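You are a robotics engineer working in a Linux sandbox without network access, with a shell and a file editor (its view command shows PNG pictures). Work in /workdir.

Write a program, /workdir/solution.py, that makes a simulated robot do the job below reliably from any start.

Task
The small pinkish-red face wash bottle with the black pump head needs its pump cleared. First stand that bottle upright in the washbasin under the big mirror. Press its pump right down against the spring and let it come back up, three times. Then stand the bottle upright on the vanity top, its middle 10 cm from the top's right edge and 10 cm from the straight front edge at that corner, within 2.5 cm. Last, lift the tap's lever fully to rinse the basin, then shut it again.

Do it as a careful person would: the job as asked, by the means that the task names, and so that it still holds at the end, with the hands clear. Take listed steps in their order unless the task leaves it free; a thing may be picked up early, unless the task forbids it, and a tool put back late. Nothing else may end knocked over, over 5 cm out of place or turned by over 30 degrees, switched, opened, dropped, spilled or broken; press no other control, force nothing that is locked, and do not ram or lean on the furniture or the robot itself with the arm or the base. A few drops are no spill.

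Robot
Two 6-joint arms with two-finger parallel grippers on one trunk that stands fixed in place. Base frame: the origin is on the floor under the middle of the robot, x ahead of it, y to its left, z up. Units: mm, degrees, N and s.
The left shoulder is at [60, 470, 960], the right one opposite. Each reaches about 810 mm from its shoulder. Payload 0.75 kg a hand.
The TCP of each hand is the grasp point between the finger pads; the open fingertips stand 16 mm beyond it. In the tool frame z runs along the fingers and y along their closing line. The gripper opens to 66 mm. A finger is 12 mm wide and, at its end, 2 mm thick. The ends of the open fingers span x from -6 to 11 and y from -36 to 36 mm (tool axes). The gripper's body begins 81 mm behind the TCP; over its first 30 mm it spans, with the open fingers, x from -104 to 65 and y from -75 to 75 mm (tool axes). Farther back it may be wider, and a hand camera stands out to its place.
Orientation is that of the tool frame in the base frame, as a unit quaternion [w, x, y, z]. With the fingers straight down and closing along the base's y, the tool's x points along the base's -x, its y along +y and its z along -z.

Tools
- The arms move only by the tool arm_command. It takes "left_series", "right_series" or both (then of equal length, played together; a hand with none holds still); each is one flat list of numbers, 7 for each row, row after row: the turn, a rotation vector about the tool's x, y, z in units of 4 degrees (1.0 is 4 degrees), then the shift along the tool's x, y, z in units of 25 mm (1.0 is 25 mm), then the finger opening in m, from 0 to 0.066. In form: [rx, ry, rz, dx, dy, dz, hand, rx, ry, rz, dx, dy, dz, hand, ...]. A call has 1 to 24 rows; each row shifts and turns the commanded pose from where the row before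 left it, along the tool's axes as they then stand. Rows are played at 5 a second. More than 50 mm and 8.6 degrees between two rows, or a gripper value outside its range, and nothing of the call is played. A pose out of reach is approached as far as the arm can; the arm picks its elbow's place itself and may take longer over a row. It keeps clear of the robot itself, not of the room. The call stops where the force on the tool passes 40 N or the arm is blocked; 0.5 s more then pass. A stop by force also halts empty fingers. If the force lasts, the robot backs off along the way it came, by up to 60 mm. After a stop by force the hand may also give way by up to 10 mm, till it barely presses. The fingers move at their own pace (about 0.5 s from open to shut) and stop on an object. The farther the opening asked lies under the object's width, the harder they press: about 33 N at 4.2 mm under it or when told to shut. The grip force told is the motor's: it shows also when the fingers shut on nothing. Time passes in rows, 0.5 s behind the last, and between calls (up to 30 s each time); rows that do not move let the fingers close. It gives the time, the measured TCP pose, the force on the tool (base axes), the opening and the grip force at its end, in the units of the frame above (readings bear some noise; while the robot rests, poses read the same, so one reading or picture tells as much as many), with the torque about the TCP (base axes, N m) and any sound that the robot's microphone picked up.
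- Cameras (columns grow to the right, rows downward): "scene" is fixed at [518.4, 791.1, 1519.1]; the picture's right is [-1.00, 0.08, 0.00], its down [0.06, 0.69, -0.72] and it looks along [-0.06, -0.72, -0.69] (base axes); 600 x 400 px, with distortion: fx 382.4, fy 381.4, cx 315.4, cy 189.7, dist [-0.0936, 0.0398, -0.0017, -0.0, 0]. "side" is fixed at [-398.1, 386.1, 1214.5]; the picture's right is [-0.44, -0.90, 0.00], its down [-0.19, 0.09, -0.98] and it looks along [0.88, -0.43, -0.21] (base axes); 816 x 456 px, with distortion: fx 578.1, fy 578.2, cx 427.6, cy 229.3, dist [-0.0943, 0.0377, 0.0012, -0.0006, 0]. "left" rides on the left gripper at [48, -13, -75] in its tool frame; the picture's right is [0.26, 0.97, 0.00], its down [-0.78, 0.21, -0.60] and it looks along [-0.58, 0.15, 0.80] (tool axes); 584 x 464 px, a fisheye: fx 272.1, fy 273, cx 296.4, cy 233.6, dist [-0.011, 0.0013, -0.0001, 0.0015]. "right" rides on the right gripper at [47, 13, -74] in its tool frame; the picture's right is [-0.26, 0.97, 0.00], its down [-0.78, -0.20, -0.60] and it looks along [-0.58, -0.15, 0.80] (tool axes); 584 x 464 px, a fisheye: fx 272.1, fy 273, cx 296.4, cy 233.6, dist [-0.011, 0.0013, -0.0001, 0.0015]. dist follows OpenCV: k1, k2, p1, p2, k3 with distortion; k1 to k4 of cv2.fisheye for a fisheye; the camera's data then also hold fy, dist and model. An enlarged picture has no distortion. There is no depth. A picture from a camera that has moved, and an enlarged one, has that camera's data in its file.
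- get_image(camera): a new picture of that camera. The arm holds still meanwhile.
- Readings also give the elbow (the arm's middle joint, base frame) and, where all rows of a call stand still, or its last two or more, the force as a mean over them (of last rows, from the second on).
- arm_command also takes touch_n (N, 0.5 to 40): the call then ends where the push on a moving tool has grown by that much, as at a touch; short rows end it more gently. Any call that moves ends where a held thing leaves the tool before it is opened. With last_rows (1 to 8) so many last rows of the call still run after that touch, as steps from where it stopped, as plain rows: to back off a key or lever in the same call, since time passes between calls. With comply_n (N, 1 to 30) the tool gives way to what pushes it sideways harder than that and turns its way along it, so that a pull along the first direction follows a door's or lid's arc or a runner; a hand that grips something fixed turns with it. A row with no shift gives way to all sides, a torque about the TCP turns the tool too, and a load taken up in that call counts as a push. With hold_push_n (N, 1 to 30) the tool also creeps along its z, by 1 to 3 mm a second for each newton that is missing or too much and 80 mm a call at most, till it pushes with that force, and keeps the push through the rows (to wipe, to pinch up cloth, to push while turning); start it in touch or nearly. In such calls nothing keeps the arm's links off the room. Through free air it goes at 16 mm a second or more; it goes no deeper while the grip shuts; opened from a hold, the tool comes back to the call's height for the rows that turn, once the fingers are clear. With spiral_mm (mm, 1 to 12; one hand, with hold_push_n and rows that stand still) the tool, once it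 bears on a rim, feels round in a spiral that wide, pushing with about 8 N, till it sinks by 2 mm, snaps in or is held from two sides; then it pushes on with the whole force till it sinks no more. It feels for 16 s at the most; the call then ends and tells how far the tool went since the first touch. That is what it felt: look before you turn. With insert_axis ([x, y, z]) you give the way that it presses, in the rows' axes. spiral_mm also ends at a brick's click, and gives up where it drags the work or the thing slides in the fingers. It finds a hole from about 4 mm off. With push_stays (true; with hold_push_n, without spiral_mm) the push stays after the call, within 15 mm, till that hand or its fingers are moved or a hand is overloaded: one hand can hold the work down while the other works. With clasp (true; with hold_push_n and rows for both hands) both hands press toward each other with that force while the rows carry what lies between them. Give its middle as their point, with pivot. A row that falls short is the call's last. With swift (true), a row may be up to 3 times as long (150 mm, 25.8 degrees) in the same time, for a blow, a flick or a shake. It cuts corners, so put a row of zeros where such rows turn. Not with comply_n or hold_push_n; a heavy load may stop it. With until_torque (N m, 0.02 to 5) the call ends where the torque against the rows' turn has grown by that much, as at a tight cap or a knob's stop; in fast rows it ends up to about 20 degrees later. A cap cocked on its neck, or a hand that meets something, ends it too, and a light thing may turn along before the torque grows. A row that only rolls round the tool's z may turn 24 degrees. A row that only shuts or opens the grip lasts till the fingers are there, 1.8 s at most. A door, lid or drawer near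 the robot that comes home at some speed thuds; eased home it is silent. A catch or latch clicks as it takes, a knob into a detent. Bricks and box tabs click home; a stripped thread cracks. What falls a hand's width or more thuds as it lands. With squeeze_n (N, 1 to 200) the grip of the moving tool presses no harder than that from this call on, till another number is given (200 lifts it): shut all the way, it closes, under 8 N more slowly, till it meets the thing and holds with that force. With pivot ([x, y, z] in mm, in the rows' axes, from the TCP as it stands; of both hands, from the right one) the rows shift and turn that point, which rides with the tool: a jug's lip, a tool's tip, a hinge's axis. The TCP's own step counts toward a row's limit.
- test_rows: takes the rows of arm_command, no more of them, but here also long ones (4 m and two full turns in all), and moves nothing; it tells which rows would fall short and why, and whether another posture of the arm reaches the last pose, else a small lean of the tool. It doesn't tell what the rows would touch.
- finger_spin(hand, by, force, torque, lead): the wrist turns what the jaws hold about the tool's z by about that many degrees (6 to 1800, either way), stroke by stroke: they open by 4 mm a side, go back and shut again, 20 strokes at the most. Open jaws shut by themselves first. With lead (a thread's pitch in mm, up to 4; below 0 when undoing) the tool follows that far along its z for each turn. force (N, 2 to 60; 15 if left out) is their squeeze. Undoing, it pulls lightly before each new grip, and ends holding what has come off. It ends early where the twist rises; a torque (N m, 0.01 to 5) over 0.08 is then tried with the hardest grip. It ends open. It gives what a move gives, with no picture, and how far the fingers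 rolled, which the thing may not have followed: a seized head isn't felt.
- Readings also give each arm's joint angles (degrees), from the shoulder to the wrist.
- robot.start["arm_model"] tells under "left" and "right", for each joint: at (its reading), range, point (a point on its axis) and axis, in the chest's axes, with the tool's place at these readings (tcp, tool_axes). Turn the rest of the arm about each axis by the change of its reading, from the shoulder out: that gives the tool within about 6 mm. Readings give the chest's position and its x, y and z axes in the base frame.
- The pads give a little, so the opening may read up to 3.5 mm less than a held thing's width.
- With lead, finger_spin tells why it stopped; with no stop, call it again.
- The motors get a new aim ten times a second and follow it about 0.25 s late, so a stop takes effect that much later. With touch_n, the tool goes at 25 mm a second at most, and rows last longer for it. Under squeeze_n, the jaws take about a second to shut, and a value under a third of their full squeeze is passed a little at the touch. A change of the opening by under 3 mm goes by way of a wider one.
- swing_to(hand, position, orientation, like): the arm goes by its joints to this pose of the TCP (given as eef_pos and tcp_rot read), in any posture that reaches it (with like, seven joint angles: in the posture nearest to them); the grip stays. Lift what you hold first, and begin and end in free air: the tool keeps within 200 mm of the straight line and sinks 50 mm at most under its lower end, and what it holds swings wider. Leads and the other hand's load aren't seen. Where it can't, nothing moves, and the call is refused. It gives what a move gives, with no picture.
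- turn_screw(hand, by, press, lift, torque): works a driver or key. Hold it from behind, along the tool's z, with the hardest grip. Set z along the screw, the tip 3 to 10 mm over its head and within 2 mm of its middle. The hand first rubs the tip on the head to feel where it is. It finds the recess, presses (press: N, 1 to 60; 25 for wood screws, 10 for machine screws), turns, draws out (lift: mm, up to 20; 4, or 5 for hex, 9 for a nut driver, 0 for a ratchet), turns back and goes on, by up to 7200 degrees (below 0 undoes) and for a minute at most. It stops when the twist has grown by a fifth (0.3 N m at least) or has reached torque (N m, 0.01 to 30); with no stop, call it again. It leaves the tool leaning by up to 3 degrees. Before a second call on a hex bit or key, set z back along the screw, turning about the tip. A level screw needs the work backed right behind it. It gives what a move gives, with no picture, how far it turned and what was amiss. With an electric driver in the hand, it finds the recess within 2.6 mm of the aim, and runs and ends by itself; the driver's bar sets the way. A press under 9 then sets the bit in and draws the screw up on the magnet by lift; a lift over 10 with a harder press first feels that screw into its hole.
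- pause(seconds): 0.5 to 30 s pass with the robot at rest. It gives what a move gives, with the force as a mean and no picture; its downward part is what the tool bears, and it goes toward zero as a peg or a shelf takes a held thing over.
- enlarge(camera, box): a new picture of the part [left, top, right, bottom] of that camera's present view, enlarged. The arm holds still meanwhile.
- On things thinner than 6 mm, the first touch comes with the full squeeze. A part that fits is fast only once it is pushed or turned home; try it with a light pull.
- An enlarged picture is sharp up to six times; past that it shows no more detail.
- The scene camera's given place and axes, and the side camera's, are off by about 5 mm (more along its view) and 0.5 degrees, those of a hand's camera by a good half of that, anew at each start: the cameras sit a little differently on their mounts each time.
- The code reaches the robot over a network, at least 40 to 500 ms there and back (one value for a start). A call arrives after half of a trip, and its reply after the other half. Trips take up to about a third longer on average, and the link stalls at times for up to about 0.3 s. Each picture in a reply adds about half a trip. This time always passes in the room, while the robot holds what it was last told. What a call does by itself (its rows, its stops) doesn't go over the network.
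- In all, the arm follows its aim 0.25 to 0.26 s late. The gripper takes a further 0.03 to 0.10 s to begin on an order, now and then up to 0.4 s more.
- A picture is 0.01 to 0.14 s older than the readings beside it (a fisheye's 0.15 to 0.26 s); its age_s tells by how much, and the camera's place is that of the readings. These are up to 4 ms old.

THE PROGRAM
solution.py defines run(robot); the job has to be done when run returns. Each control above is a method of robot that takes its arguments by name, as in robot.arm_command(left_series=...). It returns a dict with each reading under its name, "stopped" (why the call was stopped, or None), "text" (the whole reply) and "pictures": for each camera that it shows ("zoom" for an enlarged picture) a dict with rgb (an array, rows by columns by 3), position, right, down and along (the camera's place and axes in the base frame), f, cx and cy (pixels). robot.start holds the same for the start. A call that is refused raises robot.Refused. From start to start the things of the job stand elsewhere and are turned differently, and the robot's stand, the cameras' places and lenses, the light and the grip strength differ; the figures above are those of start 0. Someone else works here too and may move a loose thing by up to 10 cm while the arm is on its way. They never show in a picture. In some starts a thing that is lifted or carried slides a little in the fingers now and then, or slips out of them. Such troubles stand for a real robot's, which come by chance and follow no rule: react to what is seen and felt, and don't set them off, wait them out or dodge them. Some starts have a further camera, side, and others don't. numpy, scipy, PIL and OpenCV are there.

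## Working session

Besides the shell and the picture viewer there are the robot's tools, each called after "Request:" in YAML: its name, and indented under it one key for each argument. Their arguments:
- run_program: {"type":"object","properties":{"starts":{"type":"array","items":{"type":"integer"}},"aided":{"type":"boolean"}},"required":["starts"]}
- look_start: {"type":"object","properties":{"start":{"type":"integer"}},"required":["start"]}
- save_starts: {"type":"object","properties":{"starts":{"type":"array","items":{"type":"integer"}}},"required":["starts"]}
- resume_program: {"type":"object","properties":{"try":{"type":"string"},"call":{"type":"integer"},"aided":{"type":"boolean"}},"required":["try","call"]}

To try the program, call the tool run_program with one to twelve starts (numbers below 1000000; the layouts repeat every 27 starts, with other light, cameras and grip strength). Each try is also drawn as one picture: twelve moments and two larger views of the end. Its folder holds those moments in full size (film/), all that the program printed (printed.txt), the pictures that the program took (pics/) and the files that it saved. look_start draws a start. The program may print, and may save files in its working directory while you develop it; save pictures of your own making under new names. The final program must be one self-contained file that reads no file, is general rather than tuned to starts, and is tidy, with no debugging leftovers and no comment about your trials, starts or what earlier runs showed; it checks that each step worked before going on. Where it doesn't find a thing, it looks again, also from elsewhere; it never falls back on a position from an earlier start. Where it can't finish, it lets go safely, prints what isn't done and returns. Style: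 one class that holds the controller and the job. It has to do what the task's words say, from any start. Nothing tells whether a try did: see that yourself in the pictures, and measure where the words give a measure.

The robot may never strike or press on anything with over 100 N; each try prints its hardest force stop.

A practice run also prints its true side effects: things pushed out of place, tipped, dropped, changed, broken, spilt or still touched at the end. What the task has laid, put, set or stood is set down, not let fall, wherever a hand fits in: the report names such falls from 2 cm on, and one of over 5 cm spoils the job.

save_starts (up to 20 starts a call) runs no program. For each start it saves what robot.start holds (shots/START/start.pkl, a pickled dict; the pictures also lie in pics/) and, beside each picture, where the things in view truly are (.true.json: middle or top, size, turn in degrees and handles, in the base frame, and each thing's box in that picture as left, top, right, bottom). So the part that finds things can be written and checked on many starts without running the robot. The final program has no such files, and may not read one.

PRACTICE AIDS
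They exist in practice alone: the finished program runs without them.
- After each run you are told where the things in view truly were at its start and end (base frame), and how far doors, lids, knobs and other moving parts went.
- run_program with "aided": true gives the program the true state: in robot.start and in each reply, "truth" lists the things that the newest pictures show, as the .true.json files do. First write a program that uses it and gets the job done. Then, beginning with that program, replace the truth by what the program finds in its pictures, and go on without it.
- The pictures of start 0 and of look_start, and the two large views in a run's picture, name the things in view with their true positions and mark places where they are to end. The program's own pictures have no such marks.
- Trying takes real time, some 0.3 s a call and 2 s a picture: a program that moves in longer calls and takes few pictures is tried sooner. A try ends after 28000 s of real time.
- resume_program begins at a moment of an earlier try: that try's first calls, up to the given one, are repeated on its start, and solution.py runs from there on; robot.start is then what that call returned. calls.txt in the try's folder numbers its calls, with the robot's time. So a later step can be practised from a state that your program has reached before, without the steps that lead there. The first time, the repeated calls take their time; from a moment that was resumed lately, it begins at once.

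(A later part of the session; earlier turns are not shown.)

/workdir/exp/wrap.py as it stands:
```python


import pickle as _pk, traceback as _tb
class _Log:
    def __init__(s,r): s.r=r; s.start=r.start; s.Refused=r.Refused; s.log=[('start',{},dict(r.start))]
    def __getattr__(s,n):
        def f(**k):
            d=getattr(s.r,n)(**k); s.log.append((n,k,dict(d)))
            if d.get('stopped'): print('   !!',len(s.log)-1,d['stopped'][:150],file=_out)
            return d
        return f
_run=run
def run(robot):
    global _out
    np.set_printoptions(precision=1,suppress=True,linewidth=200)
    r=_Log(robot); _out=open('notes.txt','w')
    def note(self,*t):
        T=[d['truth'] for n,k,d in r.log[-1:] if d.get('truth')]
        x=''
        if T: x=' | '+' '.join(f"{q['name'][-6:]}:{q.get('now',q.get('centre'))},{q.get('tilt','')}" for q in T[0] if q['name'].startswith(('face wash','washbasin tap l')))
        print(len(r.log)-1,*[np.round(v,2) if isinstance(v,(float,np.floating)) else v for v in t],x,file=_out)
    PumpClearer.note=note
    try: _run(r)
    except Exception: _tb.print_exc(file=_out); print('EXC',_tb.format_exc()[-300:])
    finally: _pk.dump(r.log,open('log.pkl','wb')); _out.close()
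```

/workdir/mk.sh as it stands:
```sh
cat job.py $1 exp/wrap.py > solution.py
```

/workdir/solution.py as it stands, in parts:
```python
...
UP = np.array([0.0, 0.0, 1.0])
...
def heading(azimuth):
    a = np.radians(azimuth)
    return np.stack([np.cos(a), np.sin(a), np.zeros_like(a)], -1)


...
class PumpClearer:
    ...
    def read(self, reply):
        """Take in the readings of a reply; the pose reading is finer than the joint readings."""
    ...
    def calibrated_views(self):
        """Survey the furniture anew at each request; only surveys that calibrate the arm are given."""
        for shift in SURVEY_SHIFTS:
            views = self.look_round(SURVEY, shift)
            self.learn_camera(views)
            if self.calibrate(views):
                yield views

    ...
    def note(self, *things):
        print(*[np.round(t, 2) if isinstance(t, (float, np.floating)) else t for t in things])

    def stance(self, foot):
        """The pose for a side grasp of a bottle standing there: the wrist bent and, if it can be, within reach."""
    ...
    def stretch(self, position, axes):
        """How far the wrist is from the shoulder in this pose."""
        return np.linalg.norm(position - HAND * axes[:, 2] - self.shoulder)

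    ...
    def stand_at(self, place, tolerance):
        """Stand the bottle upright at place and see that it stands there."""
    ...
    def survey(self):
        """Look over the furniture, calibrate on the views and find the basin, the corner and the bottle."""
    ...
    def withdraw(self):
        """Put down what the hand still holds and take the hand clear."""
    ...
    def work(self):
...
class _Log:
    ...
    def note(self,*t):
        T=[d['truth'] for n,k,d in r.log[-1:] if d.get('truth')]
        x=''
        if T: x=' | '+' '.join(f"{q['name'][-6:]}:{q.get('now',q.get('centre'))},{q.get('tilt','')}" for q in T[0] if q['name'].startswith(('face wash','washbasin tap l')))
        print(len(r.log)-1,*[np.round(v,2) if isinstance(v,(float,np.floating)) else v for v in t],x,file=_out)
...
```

Request:
run_program:
  starts: [0,1,2,4]
  aided: true

```text
start 0: the program ran to its end; ended at 221 s after 120 calls; force stops 0; side effects: pink wash tipped; hair grip was pushed out of place; picture: runs/016_start0/film.png
truly, at the start (base frame, mm): face wash bottle middle [530.0, 38.0, 898.0], turned 95.0 degrees; washbasin top [488.0, 345.0, 722.0], turned -90.0 degrees; face wash bottle pump middle [537.0, 39.0, 992.0], slid to -0.0 (shut 0.0, open 13.0); vanity right top top [500.0, -50.0, 830.0], turned -90.0 degrees; washbasin tap lever middle [677.0, 348.0, 937.0], turned to -0.0 degrees (shut 0.0, open 28.0); deodorant can cap middle [524.0, -498.0, 961.0], turned -80.0 degrees; sun spray bottle cap middle [518.0, -588.0, 946.0], turned -90.0 degrees; lotion bottle pump middle [567.0, -376.0, 993.0], slid to -0.0 (shut 0.0, open 13.0); deodorant can cap middle [518.0, -412.0, 856.0], turned -90.0 degrees; deodorant can middle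 [524.0, -498.0, 863.0], turned -80.0 degrees; hairspray can cap middle [622.0, -500.0, 951.0], turned -90.0 degrees; sun spray bottle middle [518.0, -588.0, 856.0], turned -90.0 degrees; lotion bottle pump middle [666.0, -368.0, 1033.0], slid to -0.0 (shut 0.0, open 13.0); dry shampoo can cap middle [678.0, -555.0, 991.0], turned -90.0 degrees; lotion bottle middle [574.0, -378.0, 866.0], turned -105.0 degrees; deodorant can middle [518.0, -412.0, 811.0], turned -90.0 degrees
truly, at the end (base frame, mm): face wash bottle middle [533.0, 55.0, 855.0], turned -65.0 degrees; washbasin top [488.0, 345.0, 722.0], turned -90.0 degrees; face wash bottle pump middle [617.0, 95.0, 861.0], slid to -0.0 (shut 0.0, open 13.0); vanity right top top [500.0, -50.0, 830.0], turned -90.0 degrees; washbasin tap lever middle [677.0, 348.0, 937.0], turned to -0.0 degrees (shut 0.0, open 28.0); deodorant can cap middle [524.0, -498.0, 961.0], turned -80.0 degrees; lotion bottle pump middle [567.0, -376.0, 993.0], slid to -0.0 (shut 0.0, open 13.0); sun spray bottle cap middle [518.0, -588.0, 946.0], turned -90.0 degrees; deodorant can cap middle [518.0, -412.0, 856.0], turned -90.0 degrees; hairspray can cap middle [622.0, -500.0, 951.0], turned -90.0 degrees; deodorant can middle [524.0, -498.0, 863.0], turned -80.0 degrees; lotion bottle pump middle [666.0, -368.0, 1033.0], slid to -0.0 (shut 0.0, open 13.0); sun spray bottle middle [518.0, -588.0, 856.0], turned -90.0 degrees; lotion bottle middle [574.0, -378.0, 866.0], turned -105.0 degrees; dry shampoo can cap middle [678.0, -555.0, 991.0], turned -90.0 degrees; deodorant can middle [518.0, -412.0, 811.0], turned -90.0 degrees
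truly, parts that move: face wash bottle pump slides from 0 (shut) to 13 (open) mm: -0 at the start, -0 to -0 on the way, -0 at the end; washbasin tap lever turns from 0 (shut) to 28 (open) degrees: -0 at the start, -0 to -0 on the way, -0 at the end; lotion bottle pump slides from 0 (shut) to 13 (open) mm: -0 at the start, -0 to -0 on the way, -0 at the end; hair claw jaw turns from 0 (shut) to 50 (open) degrees: -0 at the start, -0 to -0 on the way, -0 at the end; hand lotion bottle pump slides from 0 (shut) to 13 (open) mm: -0 at the start, -0 to -0 on the way, -0 at the end; micellar water bottle pump slides from 0 (shut) to 13 (open) mm: -0 at the start, -0 to -0 on the way, -0 at the end; mouth rinse bottle flip lid turns from 0 (shut) to 150 (open) degrees: -0 at the start, -0 to -0 on the way, -0 at the end
Not done: stand the bottle in the basin; press its pump three times; stand it on the vanity top; rinse the basin and shut the tap (neither arm can get at the bottle).

start 1: the program ran to its end; ended at 198 s after 113 calls; force stops 0; side effects: none; picture: runs/016_start1/film.png
truly, at the start (base frame, mm): face wash bottle middle [533.0, -34.0, 898.0], turned 3.0 degrees; washbasin top [488.0, 295.0, 722.0], turned -90.0 degrees; face wash bottle pump middle [533.0, -41.0, 992.0], slid to -0.0 (shut 0.0, open 13.0); vanity right top top [500.0, -100.0, 830.0], turned -90.0 degrees; washbasin tap lever middle [677.0, 298.0, 937.0], turned to -0.0 degrees (shut 0.0, open 28.0); deodorant can cap middle [524.0, -548.0, 961.0], turned -80.0 degrees; lotion bottle pump middle [567.0, -426.0, 993.0], slid to -0.0 (shut 0.0, open 13.0); sun spray bottle cap middle [518.0, -638.0, 946.0], turned -90.0 degrees; deodorant can cap middle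 [518.0, -462.0, 856.0], turned -90.0 degrees; deodorant can middle [524.0, -548.0, 863.0], turned -80.0 degrees; hairspray can cap middle [622.0, -550.0, 951.0], turned -90.0 degrees; lotion bottle pump middle [666.0, -418.0, 1033.0], slid to -0.0 (shut 0.0, open 13.0); lotion bottle middle [574.0, -428.0, 866.0], turned -105.0 degrees; sun spray bottle middle [518.0, -638.0, 856.0], turned -90.0 degrees; deodorant can middle [518.0, -462.0, 811.0], turned -90.0 degrees; dry shampoo can cap middle [678.0, -605.0, 991.0], turned -90.0 degrees
truly, at the end (base frame, mm): face wash bottle middle [464.0, -68.0, 898.0], turned 87.0 degrees; washbasin top [488.0, 295.0, 722.0], turned -90.0 degrees; face wash bottle pump middle [470.0, -68.0, 992.0], slid to -0.0 (shut 0.0, open 13.0); vanity right top top [500.0, -100.0, 830.0], turned -90.0 degrees; washbasin tap lever middle [677.0, 298.0, 937.0], turned to -0.0 degrees (shut 0.0, open 28.0); deodorant can cap middle [524.0, -548.0, 961.0], turned -80.0 degrees; lotion bottle pump middle [567.0, -426.0, 993.0], slid to -0.0 (shut 0.0, open 13.0); sun spray bottle cap middle [518.0, -638.0, 946.0], turned -90.0 degrees; deodorant can cap middle [518.0, -462.0, 856.0], turned -90.0 degrees; deodorant can middle [524.0, -548.0, 863.0], turned -80.0 degrees; hairspray can cap middle [622.0, -550.0, 951.0], turned -90.0 degrees; lotion bottle pump middle [666.0, -418.0, 1033.0], slid to -0.0 (shut 0.0, open 13.0); lotion bottle middle [574.0, -428.0, 866.0], turned -105.0 degrees; sun spray bottle middle [518.0, -638.0, 856.0], turned -90.0 degrees; deodorant can middle [518.0, -462.0, 811.0], turned -90.0 degrees; dry shampoo can cap middle [678.0, -605.0, 991.0], turned -90.0 degrees
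truly, parts that move: face wash bottle pump slides from 0 (shut) to 13 (open) mm: -0 at the start, -0 to -0 on the way, -0 at the end; washbasin tap lever turns from 0 (shut) to 28 (open) degrees: -0 at the start, -0 to -0 on the way, -0 at the end; lotion bottle pump slides from 0 (shut) to 13 (open) mm: -0 at the start, -0 to -0 on the way, -0 at the end; hair claw jaw turns from 0 (shut) to 50 (open) degrees: -0 at the start, -0 to -0 on the way, -0 at the end; hand lotion bottle pump slides from 0 (shut) to 13 (open) mm: -0 at the start, -0 to -0 on the way, -0 at the end; micellar water bottle pump slides from 0 (shut) to 13 (open) mm: -0 at the start, -0 to -0 on the way, -0 at the end; mouth rinse bottle flip lid turns from 0 (shut) to 150 (open) degrees: -0 at the start, -0 to -0 on the way, -0 at the end

start 2: the program ran to its end; ended at 150 s after 84 calls; force stops 0; side effects: none; picture: runs/016_start2/film.png
truly, at the start (base frame, mm): face wash bottle middle [530.0, 14.0, 898.0], turned -40.0 degrees; washbasin top [488.0, 345.0, 722.0], turned -90.0 degrees; face wash bottle pump middle [526.0, 9.0, 992.0], slid to -0.0 (shut 0.0, open 13.0); vanity right top top [500.0, -50.0, 830.0], turned -90.0 degrees; washbasin tap lever middle [677.0, 348.0, 937.0], turned to -0.0 degrees (shut 0.0, open 28.0); deodorant can cap middle [524.0, -498.0, 961.0], turned -80.0 degrees; sun spray bottle cap middle [518.0, -588.0, 946.0], turned -90.0 degrees; lotion bottle pump middle [567.0, -376.0, 993.0], slid to -0.0 (shut 0.0, open 13.0); deodorant can cap middle [518.0, -412.0, 856.0], turned -90.0 degrees; deodorant can middle [524.0, -498.0, 863.0], turned -80.0 degrees; hairspray can cap middle [622.0, -500.0, 951.0], turned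 -90.0 degrees; sun spray bottle middle [518.0, -588.0, 856.0], turned -90.0 degrees; lotion bottle pump middle [666.0, -368.0, 1033.0], slid to -0.0 (shut 0.0, open 13.0); lotion bottle middle [574.0, -378.0, 866.0], turned -105.0 degrees; dry shampoo can cap middle [678.0, -555.0, 991.0], turned -90.0 degrees; deodorant can middle [518.0, -412.0, 811.0], turned -90.0 degrees
truly, at the end (base frame, mm): face wash bottle middle [479.0, -37.0, 898.0], turned -45.0 degrees; washbasin top [488.0, 345.0, 722.0], turned -90.0 degrees; face wash bottle pump middle [474.0, -42.0, 992.0], slid to -0.0 (shut 0.0, open 13.0); vanity right top top [500.0, -50.0, 830.0], turned -90.0 degrees; washbasin tap lever middle [677.0, 348.0, 937.0], turned to -0.0 degrees (shut 0.0, open 28.0); deodorant can cap middle [524.0, -498.0, 961.0], turned -80.0 degrees; sun spray bottle cap middle [518.0, -588.0, 946.0], turned -90.0 degrees; lotion bottle pump middle [567.0, -376.0, 993.0], slid to -0.0 (shut 0.0, open 13.0); deodorant can cap middle [518.0, -412.0, 856.0], turned -90.0 degrees; deodorant can middle [524.0, -498.0, 863.0], turned -80.0 degrees; hairspray can cap middle [622.0, -500.0, 951.0], turned -90.0 degrees; sun spray bottle middle [518.0, -588.0, 856.0], turned -90.0 degrees; lotion bottle pump middle [666.0, -368.0, 1033.0], slid to -0.0 (shut 0.0, open 13.0); lotion bottle middle [574.0, -378.0, 866.0], turned -105.0 degrees; dry shampoo can cap middle [678.0, -555.0, 991.0], turned -90.0 degrees; deodorant can middle [518.0, -412.0, 811.0], turned -90.0 degrees
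truly, parts that move: face wash bottle pump slides from 0 (shut) to 13 (open) mm: -0 at the start, -0 to -0 on the way, -0 at the end; washbasin tap lever turns from 0 (shut) to 28 (open) degrees: -0 at the start, -0 to -0 on the way, -0 at the end; lotion bottle pump slides from 0 (shut) to 13 (open) mm: -0 at the start, -0 to -0 on the way, -0 at the end; hair claw jaw turns from 0 (shut) to 50 (open) degrees: -0 at the start, -0 to -0 on the way, -0 at the end; hand lotion bottle pump slides from 0 (shut) to 13 (open) mm: -0 at the start, -0 to -0 on the way, -0 at the end; micellar water bottle pump slides from 0 (shut) to 13 (open) mm: -0 at the start, -0 to -0 on the way, -0 at the end; mouth rinse bottle flip lid turns from 0 (shut) to 150 (open) degrees: -0 at the start, -0 to -0 on the way, -0 at the end

start 4: the program ran to its end; ended at 178 s after 120 calls; force stops 0; side effects: pink wash tipped; picture: runs/016_start4/film.png
truly, at the start (base frame, mm): face wash bottle middle [531.0, 1.0, 898.0], turned -150.0 degrees; washbasin top [488.0, 345.0, 722.0], turned -90.0 degrees; face wash bottle pump middle [528.0, 7.0, 992.0], slid to -0.0 (shut 0.0, open 13.0); vanity right top top [500.0, -50.0, 830.0], turned -90.0 degrees; washbasin tap lever middle [677.0, 348.0, 937.0], turned to -0.0 degrees (shut 0.0, open 28.0); deodorant can cap middle [524.0, -498.0, 961.0], turned -80.0 degrees; sun spray bottle cap middle [518.0, -588.0, 946.0], turned -90.0 degrees; lotion bottle pump middle [567.0, -376.0, 993.0], slid to -0.0 (shut 0.0, open 13.0); deodorant can cap middle [518.0, -412.0, 856.0], turned -90.0 degrees; deodorant can middle [524.0, -498.0, 863.0], turned -80.0 degrees; hairspray can cap middle [622.0, -500.0,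 951.0], turned -90.0 degrees; sun spray bottle middle [518.0, -588.0, 856.0], turned -90.0 degrees; lotion bottle pump middle [666.0, -368.0, 1033.0], slid to -0.0 (shut 0.0, open 13.0); dry shampoo can cap middle [678.0, -555.0, 991.0], turned -90.0 degrees; lotion bottle middle [574.0, -378.0, 866.0], turned -105.0 degrees; deodorant can middle [518.0, -412.0, 811.0], turned -90.0 degrees
truly, at the end (base frame, mm): face wash bottle middle [564.0, 45.0, 855.0], turned -57.0 degrees; washbasin top [488.0, 345.0, 722.0], turned -90.0 degrees; face wash bottle pump middle [644.0, 92.0, 860.0], slid to -0.0 (shut 0.0, open 13.0); vanity right top top [500.0, -50.0, 830.0], turned -90.0 degrees; washbasin tap lever middle [677.0, 348.0, 937.0], turned to -0.0 degrees (shut 0.0, open 28.0); deodorant can cap middle [524.0, -498.0, 961.0], turned -80.0 degrees; sun spray bottle cap middle [518.0, -588.0, 946.0], turned -90.0 degrees; lotion bottle pump middle [567.0, -376.0, 993.0], slid to -0.0 (shut 0.0, open 13.0); deodorant can cap middle [518.0, -412.0, 856.0], turned -90.0 degrees; deodorant can middle [524.0, -498.0, 863.0], turned -80.0 degrees; hairspray can cap middle [622.0, -500.0, 951.0], turned -90.0 degrees; sun spray bottle middle [518.0, -588.0, 856.0], turned -90.0 degrees; lotion bottle pump middle [666.0, -368.0, 1033.0], slid to -0.0 (shut 0.0, open 13.0); dry shampoo can cap middle [678.0, -555.0, 991.0], turned -90.0 degrees; lotion bottle middle [574.0, -378.0, 866.0], turned -105.0 degrees; deodorant can middle [518.0, -412.0, 811.0], turned -90.0 degrees
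truly, parts that move: face wash bottle pump slides from 0 (shut) to 13 (open) mm: -0 at the start, -0 to -0 on the way, -0 at the end; washbasin tap lever turns from 0 (shut) to 28 (open) degrees: -0 at the start, -0 to -0 on the way, -0 at the end; lotion bottle pump slides from 0 (shut) to 13 (open) mm: -0 at the start, -0 to -0 on the way, -0 at the end; hair claw jaw turns from 0 (shut) to 50 (open) degrees: -0 at the start, -0 to -0 on the way, -0 at the end; hand lotion bottle pump slides from 0 (shut) to 13 (open) mm: -0 at the start, -0 to -0 on the way, -0 at the end; micellar water bottle pump slides from 0 (shut) to 13 (open) mm: -0 at the start, -0 to -0 on the way, -0 at the end; mouth rinse bottle flip lid turns from 0 (shut) to 150 (open) degrees: -0 at the start, -0 to -0 on the way, -0 at the end
Not done: stand the bottle in the basin; press its pump three times; stand it on the vanity top; rinse the basin and shut the tap (neither arm can get at the bottle).
```

```bash
cd /workdir; python3 brief.py 016; grep -v feel runs/016_start1/notes.txt | cut -c1-190 | tail -22
```

```text
016_start0 24 MODE top  bottle:[530.0, 38.0, 898.0],0 e pum s.68 s.69 a.5 G48.8 h68/28/2(t0) h69/28/0(t2) h68/28/1(t3) setT(3.6,t1) s.69 62 PUSHED 31.22  bottle:[533.0, 55.0, 855.0],90 e pu 75 search [467.2 23.6 850.4] [ 0.9 0.4 -0. ] 0.54  bottle:[533.0, 55.0, 855.0],90 e pu 114 search [473.8 18.6 860.2] [0.9 0.4 0. ] 0.51  bottle:[533.0, 55.0, 855.0],90 e pu
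016_start1 24 MODE top  bottle:[533.0, -34.0, 898.0],0 e pu s.61 s.66 a.45 G48.6 h69/30/1(t1) h68/29/2(t0) h68/29/0(t1) setT(1.7,t1) s.69 62 PUSHED 175.64  bottle:[392.0, -95.0, 855.0],90 e p 75 search [481.1 -79.6 854.6] [-1. -0.1 0. ] 0.58  bottle:[392.0, -95.0, 855.0],90 e p 81 LYING [480.2 -76. 857.7] [-1. -0.1 -0. ] 0.69  bottle:[392.0, -95.0, 855.0],90 e p 83 LYING [480.1 -75.5 858.6] [-1. -0.1 -0. ] 0.68  bottle:[392.0, -95.0, 855.0],90 e p G49.0 h75/24/46(t46) h75/21/3(t1) h74/22/0(t2) setT(3.1,t3) s.66
016_start2 24 MODE top  bottle:[530.0, 14.0, 898.0],0 e pum s.6 s.67 a.48 G48.6 h68/28/2(t1) h69/28/1(t2) h68/28/0(t2) setT(6.,t2) s.68 60 PUSHED 166.3  bottle:[479.0, -37.0, 898.0],0 e pu 73 search [470.8 -43.5 828.4] [-0. 0. 1.] 0.62  bottle:[479.0, -37.0, 898.0],0 e pu s.71 s.68
016_start4 24 MODE top  bottle:[531.0, 1.0, 898.0],0 e pump s.61 s.59 a.44 G48.7 h68/30/1(t1) h68/30/0(t1) h68/30/0(t1) setT(1.8,t0) s.65 62 PUSHED 57.15  bottle:[564.0, 45.0, 855.0],90 e pu 75 search [513.8 11.2 851.8] [0.8 0.5 0. ] 0.69  bottle:[564.0, 45.0, 855.0],90 e pu 114 search [510.6 13. 852.7] [ 0.8 0.5 -0. ] 0.66  bottle:[564.0, 45.0, 855.0],90 e pu
31 at bottle True [-0.1 -0.4 -1.6] [-1.2  1.4  3. ] 0.45  | bottle:[533.0, -34.0, 898.0],0 e pump:-0.0,  lever:-0.0,
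32 gripped 48.6  | bottle:[534.0, -34.0, 899.0],0 e pump:-0.0,  lever:-0.0,
34 carry [-0.3 -0.4  1. ] [-0.2 -1.  -9.3] None  | bottle:[534.0, -34.0, 968.0],1 e pump:-0.0,  lever:-0.0,
35 hold [69.3  2.9 30.4  1.3 -0.5] 0.62 0.51 48.6  | bottle:[534.0, -34.0, 968.0],1 e pump:-0.0,  lever:-0.0,
36 carry [ 1.9  2.7 -3.3] [-15.3  14.2  -1.8] None  | bottle:[477.0, -81.0, 965.0],0 e pump:-0.0,  lever:-0.0,
37 hold [67.8  2.3 29.3  1.  -0.4] 1.79 0.51 48.6  | bottle:[477.0, -81.0, 965.0],0 e pump:-0.0,  lever:-0.0,
38 carry [-0.8 -1.1  1.6] [ 3.  -1.3  3.4] None  | bottle:[475.0, -85.0, 923.0],1 e pump:-0.0,  lever:-0.0,
39 hold [68.   1.9 29.3  1.1 -0.3] 0.11 0.52 48.6  | bottle:[475.0, -85.0, 923.0],1 e pump:-0.0,  lever:-0.0,
49 set down True [ 1.6 -2.2  1.7]  | bottle:[476.0, -86.0, 899.0],1 e pump:-0.0,  lever:-0.0,
54 sight 60 [498.2 -73.8 834.8] 0.69  | bottle:[477.0, -87.0, 898.0],0 e pump:-0.0,  lever:-0.0,
62 PUSHED 175.64  | bottle:[392.0, -95.0, 855.0],90 e pump:-0.0,  lever:-0.0,
75 search [481.1 -79.6 854.6] [-1.  -0.1  0. ] 0.58  | bottle:[392.0, -95.0, 855.0],90 e pump:-0.0,  lever:-0.0,
81 LYING [480.2 -76.  857.7] [-1.  -0.1 -0. ] 0.69  | bottle:[392.0, -95.0, 855.0],90 e pump:-0.0,  lever:-0.0,
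83 LYING [480.1 -75.5 858.6] [-1.  -0.1 -0. ] 0.68  | bottle:[392.0, -95.0, 855.0],90 e pump:-0.0,  lever:-0.0,
86 gripped 49.0  | bottle:[394.0, -97.0, 855.0],90 e pump:-0.0,  lever:-0.0,
91 hold [75.1  6.4 24.3  0.7  0.1] 45.5 0.54 49.0  | bottle:[328.0, -50.0, 1000.0],46 e pump:-0.0,  lever:-0.0,
92 carry [ 2.1  1.9 -2.4] [ 1.8 -1.3  3. ] None  | bottle:[464.0, -64.0, 965.0],1 e pump:-0.0,  lever:-0.0,
93 hold [74.6  7.5 21.3  0.8  0.6] 3.01 0.49 49.0  | bottle:[464.0, -64.0, 964.0],1 e pump:-0.0,  lever:-0.0,
94 carry [2.1 0.3 0.2] [ 2.2 -2.2  3.1] None  | bottle:[463.0, -65.0, 922.0],2 e pump:-0.0,  lever:-0.0,
95 hold [73.6  7.5 21.5  0.9  0.5] 0.32 0.49 49.0  | bottle:[463.0, -64.0, 922.0],2 e pump:-0.0,  lever:-0.0,
104 set down True [ 1.6 -1.2  3.1]  | bottle:[462.0, -65.0, 899.0],3 e pump:-0.0,  lever:-0.0,
109 sight 60 [484.2 -55.8 834.5] 0.66  | bottle:[464.0, -68.0, 898.0],0 e pump:-0.0,  lever:-0.0,
```

View /workdir/runs/016_start4/film.png

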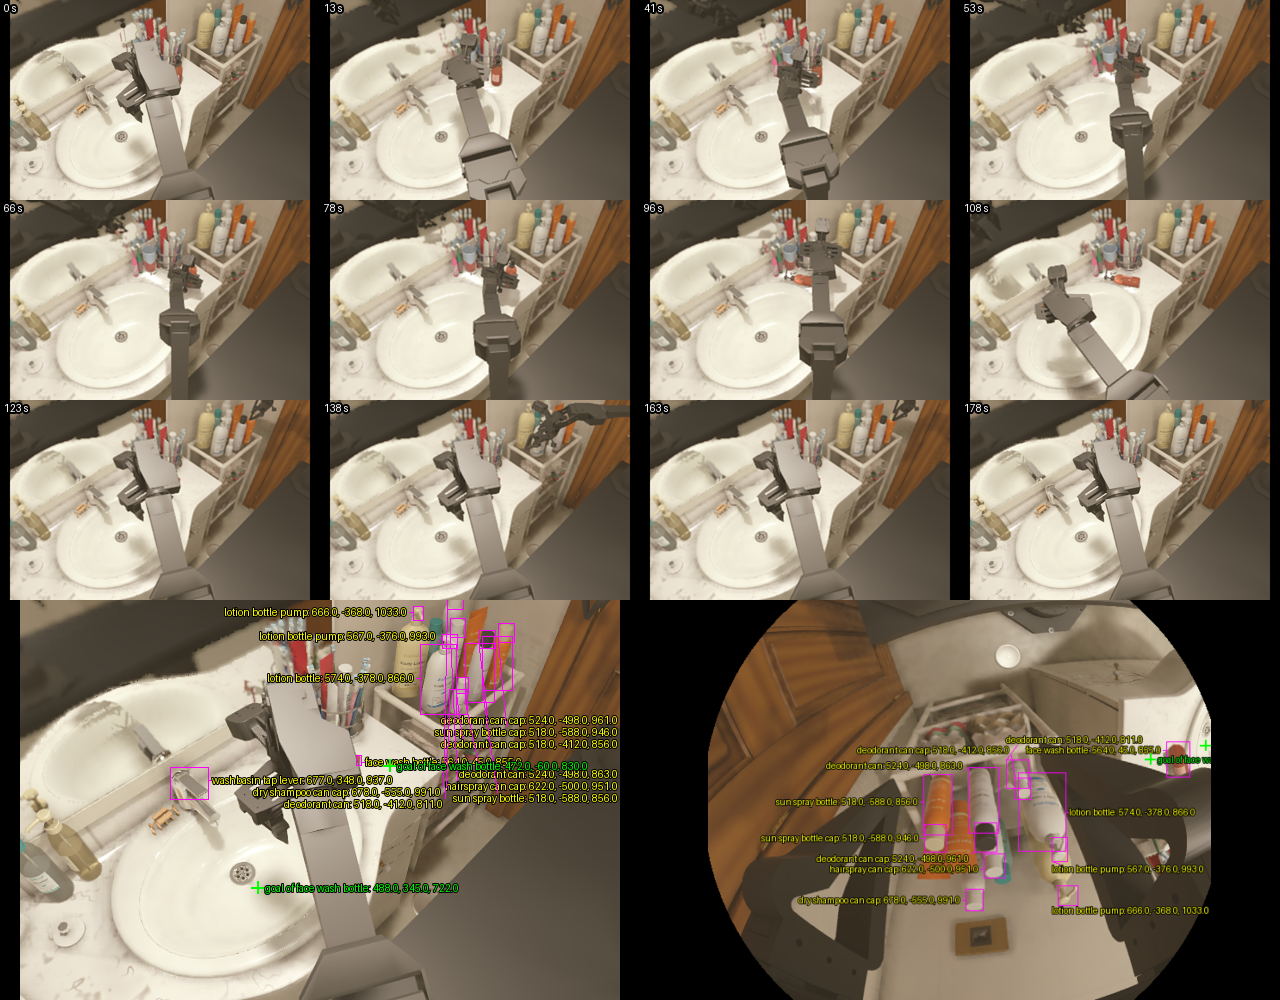

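```bash
cd /workdir && head -5 runs/016_start1/notes.txt | cut -c1-150; cat > exp/moved.py <<'E'


def run(robot):
    """dev: the right arm moves the bottle by up to 10 cm, the left goes on with its old belief"""
    j=PumpClearer(robot,"left"); j.survey(); j.withdraw()
    rng=np.random.default_rng(int(abs(robot.start['left_eef_pos'][0])*1000+abs(robot.start['right_eef_pos'][2])*10))
    h=PumpClearer(robot,"right"); h.drain,h.corner,h.yaw=j.drain,j.corner,j.yaw
    next(h.calibrated_views())
    while True:
        place=j.foot+heading(rng.uniform(*AZ))*rng.uniform(70,100); place[2]=j.corner[2]; d=place-j.corner
        if 45<d[0]<205 and 45<d[1]<200: break
    j.note("MOVETO",d,j.stretch(*j.stance(place)))
    h.stand_at(place,25); h.withdraw()
    skip=[rng.integers(3)]; j.note("SKIP",skip[0])
    sight=j.sight; old=j.foot.copy()
    def stale(distance):
        r=sight(distance)
        if skip[0]>0:
            skip[0]-=1; j.foot=old.copy(); j.axis=UP; return 0.0
        return r
    j.sight=stale
    j.survey=lambda:None
    j.clear_pump=j.onto_top=j.rinse=lambda:None
    j.work()
E
(cat exp/moved.py; echo "AZ=(-130,-50)") > /tmp/f.py; ./mk.sh /tmp/f.py; python3 -c "import ast;ast.parse(open('solution.py').read())"
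```

```text
24 calibrated [-0.  -0.3 -0.2 -4.6 -1.5  0.3 -0.1  0.1  0.1 -3.7 -0.3  1.6] 2074 1321 714 0.44  | bottle:[533.0, -34.0, 898.0],0 e pump:-0.0,  lever:-
24 drain [550.1 310.  726.6] 0.69  | bottle:[533.0, -34.0, 898.0],0 e pump:-0.0,  lever:-0.0,
24 corner [ 399.  -198.4  833.6] 1.12 0.83  | bottle:[533.0, -34.0, 898.0],0 e pump:-0.0,  lever:-0.0,
24 bottle [555.2 -21.8 832.8] 0.63  | bottle:[533.0, -34.0, 898.0],0 e pump:-0.0,  lever:-0.0,
24 MODE top  | bottle:[533.0, -34.0, 898.0],0 e pump:-0.0,  lever:-0.0,
```

Request:
run_program:
  starts: [3,5,9,0]
  aided: true

```text
start 3: the program ran to its end; ended at 374 s after 218 calls; force stops 0; side effects: none; picture: runs/017_start3/film.png
truly, at the start (base frame, mm): face wash bottle middle [538.0, -90.0, 898.0], turned 175.0 degrees; washbasin top [488.0, 245.0, 722.0], turned -90.0 degrees; face wash bottle pump middle [539.0, -83.0, 992.0], slid to -0.0 (shut 0.0, open 13.0); vanity right top top [500.0, -150.0, 830.0], turned -90.0 degrees; washbasin tap lever middle [677.0, 248.0, 937.0], turned to -0.0 degrees (shut 0.0, open 28.0); lotion bottle pump middle [567.0, -476.0, 993.0], slid to -0.0 (shut 0.0, open 13.0); deodorant can cap middle [524.0, -598.0, 961.0], turned -80.0 degrees; deodorant can cap middle [518.0, -512.0, 856.0], turned -90.0 degrees; sun spray bottle cap middle [518.0, -688.0, 946.0], turned -90.0 degrees; lotion bottle pump middle [666.0, -468.0, 1033.0], slid to -0.0 (shut 0.0, open 13.0); deodorant can middle [524.0, -598.0, 863.0], turned -80.0 degrees; hairspray can cap middle [622.0, -600.0, 951.0], turned -90.0 degrees; lotion bottle middle [574.0, -478.0, 866.0], turned -105.0 degrees; deodorant can middle [518.0, -512.0, 811.0], turned -90.0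 degrees; sun spray bottle middle [518.0, -688.0, 856.0], turned -90.0 degrees
truly, at the end (base frame, mm): face wash bottle middle [484.0, 244.0, 790.0], turned -166.0 degrees; washbasin top [488.0, 245.0, 722.0], turned -90.0 degrees; face wash bottle pump middle [483.0, 251.0, 884.0], slid to -0.0 (shut 0.0, open 13.0); vanity right top top [500.0, -150.0, 830.0], turned -90.0 degrees; washbasin tap lever middle [677.0, 248.0, 937.0], turned to -0.0 degrees (shut 0.0, open 28.0); lotion bottle pump middle [567.0, -476.0, 993.0], slid to -0.0 (shut 0.0, open 13.0); deodorant can cap middle [524.0, -598.0, 961.0], turned -80.0 degrees; sun spray bottle cap middle [518.0, -688.0, 946.0], turned -90.0 degrees; deodorant can cap middle [518.0, -512.0, 856.0], turned -90.0 degrees; lotion bottle pump middle [666.0, -468.0, 1033.0], slid to -0.0 (shut 0.0, open 13.0); hairspray can cap middle [622.0, -600.0, 951.0], turned -90.0 degrees; deodorant can middle [524.0, -598.0, 863.0], turned -80.0 degrees; lotion bottle middle [574.0, -478.0, 866.0], turned -105.0 degrees; deodorant can middle [518.0, -512.0, 811.0], turned -90.0 degrees; sun spray bottle middle [518.0, -688.0, 856.0], turned -90.0 degrees; dry shampoo can cap middle [678.0, -655.0, 991.0], turned -90.0 degrees
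truly, parts that move: face wash bottle pump slides from 0 (shut) to 13 (open) mm: -0 at the start, -0 to -0 on the way, -0 at the end; washbasin tap lever turns from 0 (shut) to 28 (open) degrees: -0 at the start, -0 to -0 on the way, -0 at the end; lotion bottle pump slides from 0 (shut) to 13 (open) mm: -0 at the start, -0 to -0 on the way, -0 at the end; hand lotion bottle pump slides from 0 (shut) to 13 (open) mm: -0 at the start, -0 to -0 on the way, -0 at the end; hair claw jaw turns from 0 (shut) to 50 (open) degrees: -0 at the start, -0 to -0 on the way, -0 at the end; micellar water bottle pump slides from 0 (shut) to 13 (open) mm: -0 at the start, -0 to -0 on the way, -0 at the end; hand soap bottle pump slides from 0 (shut) to 13 (open) mm: -0 at the start, -0 to -0 on the way, -0 at the end; mouth rinse bottle flip lid turns from 0 (shut) to 150 (open) degrees: -0 at the start, -0 to -0 on the way, -0 at the end

start 5: the program ran to its end; ended at 258 s after 137 calls; force stops 0; side effects: none; picture: runs/017_start5/film.png
truly, at the start (base frame, mm): face wash bottle middle [581.0, -37.0, 898.0], turned -125.0 degrees; washbasin top [538.0, 295.0, 722.0], turned -90.0 degrees; face wash bottle pump middle [575.0, -33.0, 992.0], slid to -0.0 (shut 0.0, open 13.0); vanity right top top [550.0, -100.0, 830.0], turned -90.0 degrees; washbasin tap lever middle [727.0, 298.0, 937.0], turned to -0.0 degrees (shut 0.0, open 28.0); deodorant can cap middle [574.0, -548.0, 961.0], turned -80.0 degrees; lotion bottle pump middle [617.0, -426.0, 993.0], slid to -0.0 (shut 0.0, open 13.0); sun spray bottle cap middle [568.0, -638.0, 946.0], turned -90.0 degrees; deodorant can cap middle [568.0, -462.0, 856.0], turned -90.0 degrees; deodorant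 can middle [574.0, -548.0, 863.0], turned -80.0 degrees; hairspray can cap middle [672.0, -550.0, 951.0], turned -90.0 degrees; lotion bottle pump middle [716.0, -418.0, 1033.0], slid to -0.0 (shut 0.0, open 13.0); sun spray bottle middle [568.0, -638.0, 856.0], turned -90.0 degrees; deodorant can middle [568.0, -462.0, 811.0], turned -90.0 degrees; lotion bottle middle [624.0, -428.0, 866.0], turned -105.0 degrees
truly, at the end (base frame, mm): face wash bottle middle [535.0, 292.0, 790.0], turned -137.0 degrees; washbasin top [538.0, 295.0, 722.0], turned -90.0 degrees; face wash bottle pump middle [531.0, 297.0, 884.0], slid to -0.0 (shut 0.0, open 13.0); vanity right top top [550.0, -100.0, 830.0], turned -90.0 degrees; washbasin tap lever middle [727.0, 298.0, 937.0], turned to -0.0 degrees (shut 0.0, open 28.0); deodorant can cap middle [574.0, -548.0, 961.0], turned -80.0 degrees; lotion bottle pump middle [617.0, -426.0, 993.0], slid to -0.0 (shut 0.0, open 13.0); sun spray bottle cap middle [568.0, -638.0, 946.0], turned -90.0 degrees; deodorant can cap middle [568.0, -462.0, 856.0], turned -90.0 degrees; deodorant can middle [574.0, -548.0, 863.0], turned -80.0 degrees; hairspray can cap middle [672.0, -550.0, 951.0], turned -90.0 degrees; lotion bottle pump middle [716.0, -418.0, 1033.0], slid to -0.0 (shut 0.0, open 13.0)
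truly, parts that move: face wash bottle pump slides from 0 (shut) to 13 (open) mm: -0 at the start, -0 to -0 on the way, -0 at the end; washbasin tap lever turns from 0 (shut) to 28 (open) degrees: -0 at the start, -0 to -0 on the way, -0 at the end; lotion bottle pump slides from 0 (shut) to 13 (open) mm: -0 at the start, -0 to -0 on the way, -0 at the end; hand lotion bottle pump slides from 0 (shut) to 13 (open) mm: -0 at the start, -0 to -0 on the way, -0 at the end; hair claw jaw turns from 0 (shut) to 50 (open) degrees: -0 at the start, -0 to -0 on the way, -0 at the end; micellar water bottle pump slides from 0 (shut) to 13 (open) mm: -0 at the start, -0 to -0 on the way, -0 at the end; mouth rinse bottle flip lid turns from 0 (shut) to 150 (open) degrees: -0 at the start, -0 to -0 on the way, -0 at the end

start 9: the program ran to its end; ended at 345 s after 225 calls; force stops 0; side effects: none; picture: runs/017_start9/film.png
truly, at the start (base frame, mm): face wash bottle middle [584.0, -42.0, 898.0], turned 85.0 degrees; washbasin top [538.0, 295.0, 722.0], turned -90.0 degrees; face wash bottle pump middle [591.0, -43.0, 992.0], slid to -0.0 (shut 0.0, open 13.0); vanity right top top [550.0, -100.0, 830.0], turned -90.0 degrees; washbasin tap lever middle [727.0, 298.0, 937.0], turned to -0.0 degrees (shut 0.0, open 28.0); deodorant can cap middle [574.0, -548.0, 961.0], turned -80.0 degrees; lotion bottle pump middle [617.0, -426.0, 993.0], slid to -0.0 (shut 0.0, open 13.0); sun spray bottle cap middle [568.0, -638.0, 946.0], turned -90.0 degrees; deodorant can cap middle [568.0, -462.0, 856.0], turned -90.0 degrees; deodorant can middle [574.0, -548.0, 863.0], turned -80.0 degrees; hairspray can cap middle [672.0, -550.0, 951.0], turned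 -90.0 degrees; lotion bottle pump middle [716.0, -418.0, 1033.0], slid to -0.0 (shut 0.0, open 13.0); sun spray bottle middle [568.0, -638.0, 856.0], turned -90.0 degrees; deodorant can middle [568.0, -462.0, 811.0], turned -90.0 degrees; lotion bottle middle [624.0, -428.0, 866.0], turned -105.0 degrees
truly, at the end (base frame, mm): face wash bottle middle [536.0, 293.0, 790.0], turned 96.0 degrees; washbasin top [538.0, 295.0, 722.0], turned -90.0 degrees; face wash bottle pump middle [543.0, 294.0, 884.0], slid to -0.0 (shut 0.0, open 13.0); vanity right top top [550.0, -100.0, 830.0], turned -90.0 degrees; washbasin tap lever middle [727.0, 298.0, 937.0], turned to -0.0 degrees (shut 0.0, open 28.0); deodorant can cap middle [574.0, -548.0, 961.0], turned -80.0 degrees; lotion bottle pump middle [617.0, -426.0, 993.0], slid to -0.0 (shut 0.0, open 13.0); sun spray bottle cap middle [568.0, -638.0, 946.0], turned -90.0 degrees; deodorant can cap middle [568.0, -462.0, 856.0], turned -90.0 degrees; deodorant can middle [574.0, -548.0, 863.0], turned -80.0 degrees; hairspray can cap middle [672.0, -550.0, 951.0], turned -90.0 degrees; lotion bottle pump middle [716.0, -418.0, 1033.0], slid to -0.0 (shut 0.0, open 13.0)
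truly, parts that move: face wash bottle pump slides from 0 (shut) to 13 (open) mm: -0 at the start, -0 to -0 on the way, -0 at the end; washbasin tap lever turns from 0 (shut) to 28 (open) degrees: -0 at the start, -0 to -0 on the way, -0 at the end; lotion bottle pump slides from 0 (shut) to 13 (open) mm: -0 at the start, -0 to -0 on the way, -0 at the end; hair claw jaw turns from 0 (shut) to 50 (open) degrees: -0 at the start, -0 to -0 on the way, -0 at the end; hand lotion bottle pump slides from 0 (shut) to 13 (open) mm: -0 at the start, -0 to -0 on the way, -0 at the end; micellar water bottle pump slides from 0 (shut) to 13 (open) mm: -0 at the start, -0 to -0 on the way, -0 at the end; mouth rinse bottle flip lid turns from 0 (shut) to 150 (open) degrees: -0 at the start, -0 to -0 on the way, -0 at the end

start 0: the program ran to its end; ended at 273 s after 144 calls; force stops 0; side effects: none; picture: runs/017_start0/film.png
truly, at the start (base frame, mm): face wash bottle middle [530.0, 38.0, 898.0], turned 95.0 degrees; washbasin top [488.0, 345.0, 722.0], turned -90.0 degrees; face wash bottle pump middle [537.0, 39.0, 992.0], slid to -0.0 (shut 0.0, open 13.0); vanity right top top [500.0, -50.0, 830.0], turned -90.0 degrees; washbasin tap lever middle [677.0, 348.0, 937.0], turned to -0.0 degrees (shut 0.0, open 28.0); deodorant can cap middle [524.0, -498.0, 961.0], turned -80.0 degrees; sun spray bottle cap middle [518.0, -588.0, 946.0], turned -90.0 degrees; lotion bottle pump middle [567.0, -376.0, 993.0], slid to -0.0 (shut 0.0, open 13.0); deodorant can cap middle [518.0, -412.0, 856.0], turned -90.0 degrees; deodorant can middle [524.0, -498.0, 863.0], turned -80.0 degrees; hairspray can cap middle [622.0, -500.0, 951.0], turned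 -90.0 degrees; sun spray bottle middle [518.0, -588.0, 856.0], turned -90.0 degrees; lotion bottle pump middle [666.0, -368.0, 1033.0], slid to -0.0 (shut 0.0, open 13.0); dry shampoo can cap middle [678.0, -555.0, 991.0], turned -90.0 degrees; lotion bottle middle [574.0, -378.0, 866.0], turned -105.0 degrees; deodorant can middle [518.0, -412.0, 811.0], turned -90.0 degrees
truly, at the end (base frame, mm): face wash bottle middle [488.0, 343.0, 790.0], turned 101.0 degrees; washbasin top [488.0, 345.0, 722.0], turned -90.0 degrees; face wash bottle pump middle [495.0, 344.0, 884.0], slid to -0.0 (shut 0.0, open 13.0); vanity right top top [500.0, -50.0, 830.0], turned -90.0 degrees; washbasin tap lever middle [677.0, 348.0, 937.0], turned to -0.0 degrees (shut 0.0, open 28.0); deodorant can cap middle [524.0, -498.0, 961.0], turned -80.0 degrees; lotion bottle pump middle [567.0, -376.0, 993.0], slid to -0.0 (shut 0.0, open 13.0); sun spray bottle cap middle [518.0, -588.0, 946.0], turned -90.0 degrees; deodorant can cap middle [518.0, -412.0, 856.0], turned -90.0 degrees; hairspray can cap middle [622.0, -500.0, 951.0], turned -90.0 degrees; deodorant can middle [524.0, -498.0, 863.0], turned -80.0 degrees; lotion bottle pump middle [666.0, -368.0, 1033.0], slid to -0.0 (shut 0.0, open 13.0); sun spray bottle middle [518.0, -588.0, 856.0], turned -90.0 degrees; lotion bottle middle [574.0, -378.0, 866.0], turned -105.0 degrees; dry shampoo can cap middle [678.0, -555.0, 991.0], turned -90.0 degrees; deodorant can middle [518.0, -412.0, 811.0], turned -90.0 degrees
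truly, parts that move: face wash bottle pump slides from 0 (shut) to 13 (open) mm: -0 at the start, -0 to -0 on the way, -0 at the end; washbasin tap lever turns from 0 (shut) to 28 (open) degrees: -0 at the start, -0 to -0 on the way, -0 at the end; lotion bottle pump slides from 0 (shut) to 13 (open) mm: -0 at the start, -0 to -0 on the way, -0 at the end; hair claw jaw turns from 0 (shut) to 50 (open) degrees: -0 at the start, -0 to -0 on the way, -0 at the end; hand lotion bottle pump slides from 0 (shut) to 13 (open) mm: -0 at the start, -0 to -0 on the way, -0 at the end; micellar water bottle pump slides from 0 (shut) to 13 (open) mm: -0 at the start, -0 to -0 on the way, -0 at the end; mouth rinse bottle flip lid turns from 0 (shut) to 150 (open) degrees: -0 at the start, -0 to -0 on the way, -0 at the end
```

```bash
cd /workdir; python3 brief.py 017 | cut -c1-900; grep -h "calibrated\|corner" runs/017_*/notes.txt | cut -d'|' -f1
```

```text
017_start0 51 MOVETO [123.7 115.6 0. ] 515.56  bottle:[530.0, 38.0, 898.0],0 e pum 63 search [538.5 33.5 833.3] [0. 0. 1.] 0.72  bottle:[530.0, 38.0, 898.0],0 e pum s.73 s.68 a.44 G48.5 h71/29/1(t0) h70/28/1(t1) h70/28/1(t2) setT(13.3,t1) s.7 95 SKIP 2  bottle:[494.0, -37.0, 898.0],0 e pu s.71 s.6 a0.08 S?0.31 s.53 s.68 s.67 a.48 G48.8 h68/28/2(t1) h68/30/2(t3) h68/30/1(t1) setT(0.8,t0) s.64
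017_start3 51 MOVETO [130.2 98.7 0. ] 583.8  bottle:[538.0, -90.0, 898.0],0 e pu 63 search [537.8 -81. 828.9] [0. 0. 1.] 0.65  bottle:[538.0, -90.0, 898.0],0 e pu s.75 s.73 a.45 G48.6 h69/30/1(t0) h69/30/0(t1) h69/29/1(t0) setT(6.5,t0) s.7 97 SKIP 0  bottle:[497.0, -174.0, 898.0],0 e p S?0.12 s.72 139 search [ 492.9 -167.5 832.3] [-0. -0. 1.] 0.57  bottle:[497.0, -174.0, 898.0],0 e p s.76 s.7 a.48 G48.8 h69/30/2(t1) h69/30/1(t1) h68/30/1(t1) setT(5.4,t1) s.71 s.74 s.7 s.65 a.48 G49.0 h68/27/3(t1) h68/29/2(t2) h73/35/6(t1) setT(-3.5,t5) s.65
017_start5 51 MOVETO [126. 104.9 0. ] 585.03  bottle:[581.0, -37.0, 898.0],0 e pu 63 search [586.5 -42.4 828.4] [0. 0. 1.] 0.6  bottle:[581.0, -37.0, 898.0],0 e pu s.72 s.68 a.41 G48.4 h69/30/0(t1) h71/30/1(t2) h71/30/1(t1) setT(8.8,t0) s.66 96 SKIP 1  bottle:[553.0, -102.0, 898.0],0 e p s.68 S?0.29 s.65 s.66 s.61 a.47 G48.8 h73/32/2(t0) h69/30/3(t3) h69/30/1(t1) setT(-0.6,t0) s.6
017_start9 51 MOVETO [126.5 84. 0. ] 585.4  bottle:[584.0, -42.0, 898.0],0 e pu 63 search [584.6 -32. 823.9] [0. 0. 1.] 0.6  bottle:[584.0, -42.0, 898.0],0 e pu s.71 s.66 a.44 G48.6 h69/30/1(t1) h69/30/0(t1) h69/30/0(t1) setT(2.7,t0) s.65 97 SKIP 0  bottle:[560.0, -130.0, 898.0],0 e p s.76 139 search [ 558.3 -124.1 828.8] [-0. 0. 1.] 0.56  bottle:[560.0, -130.0, 898.0],0 e p s.72 s.66 a.44 G49.1 h70/30/1(t1) h69/30/2(t2) h69/30/2(t2) setT(2.5,t2) s.67 s.74 s.71 s.69 a.51 G48.6 h69/28/2(t0) h70/30/2(t2) h70/30/1(t1) setT(-1.7,t0) s.69
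24 calibrated [-0.1  0.2  0.5  0.6  0.3 -0.7  0.1 -0.1 -0.1 -4.5  2.4  1.5] 1777 959 536 0.45  
24 corner [ 373.4 -162.   823.9] 0.65 0.87  
51 calibrated [-0.  -0.6 -0.1 -2.7  1.4 -0.  -0.1 -0.1 -0.1  3.4  1.5 -8.1] 2106 1138 579 0.48  
24 calibrated [-0.1  0.2 -0.3  2.8  0.7 -1.3 -0.2 -0.1 -0.1  1.1  0.7  0.1] 2280 1474 862 0.42  
24 corner [ 362.3 -264.9  825.7] -1.24 0.68  
51 calibrated [-0.1 -0.2 -0.5  2.   1.   0.2 -0.2 -0.1 -0.1 -0.5  1.9 -2. ] 1899 1079 632 0.51  
127 calibrated [-0.   0.  -0.4  2.   1.   0.3 -0.2 -0.1 -0.1 -0.9  1.8 -2.5] 1919 1069 589 0.48  
24 calibrated [-0.1  0.6 -0.5  1.7 -0.9 -2.3 -0.3  0.1  0.1 -2.4  5.1 -3. ] 2018 1273 770 0.38  
24 corner [ 426.3 -214.4  824.6] 0.17 0.82  
51 calibrated [-0.  -0.  -0.1 -1.8  1.2  3.1 -0.3  0.   0.   0.   1.2 -3.4] 1865 1048 552 0.54  
24 calibrated [ 0.   0.   0.2 -2.2  0.9  5.3 -0.1  0.2  0.1 -0.4  1.5 -0.3] 2297 1521 862 0.4  
24 corner [ 427.  -206.3  827.9] 0.94 0.78  
51 calibrated [ 0.2 -0.1  0.   1.6  0.   1.5  0.   0.2  0.2 -1.7  0.7  2.3] 2573 1737 1031 0.43  
127 calibrated [ 0.   0.2 -0.1  1.6 -0.   1.4  0.   0.2  0.2 -1.7  0.2  1.7] 2628 1790 1078 0.45  
```

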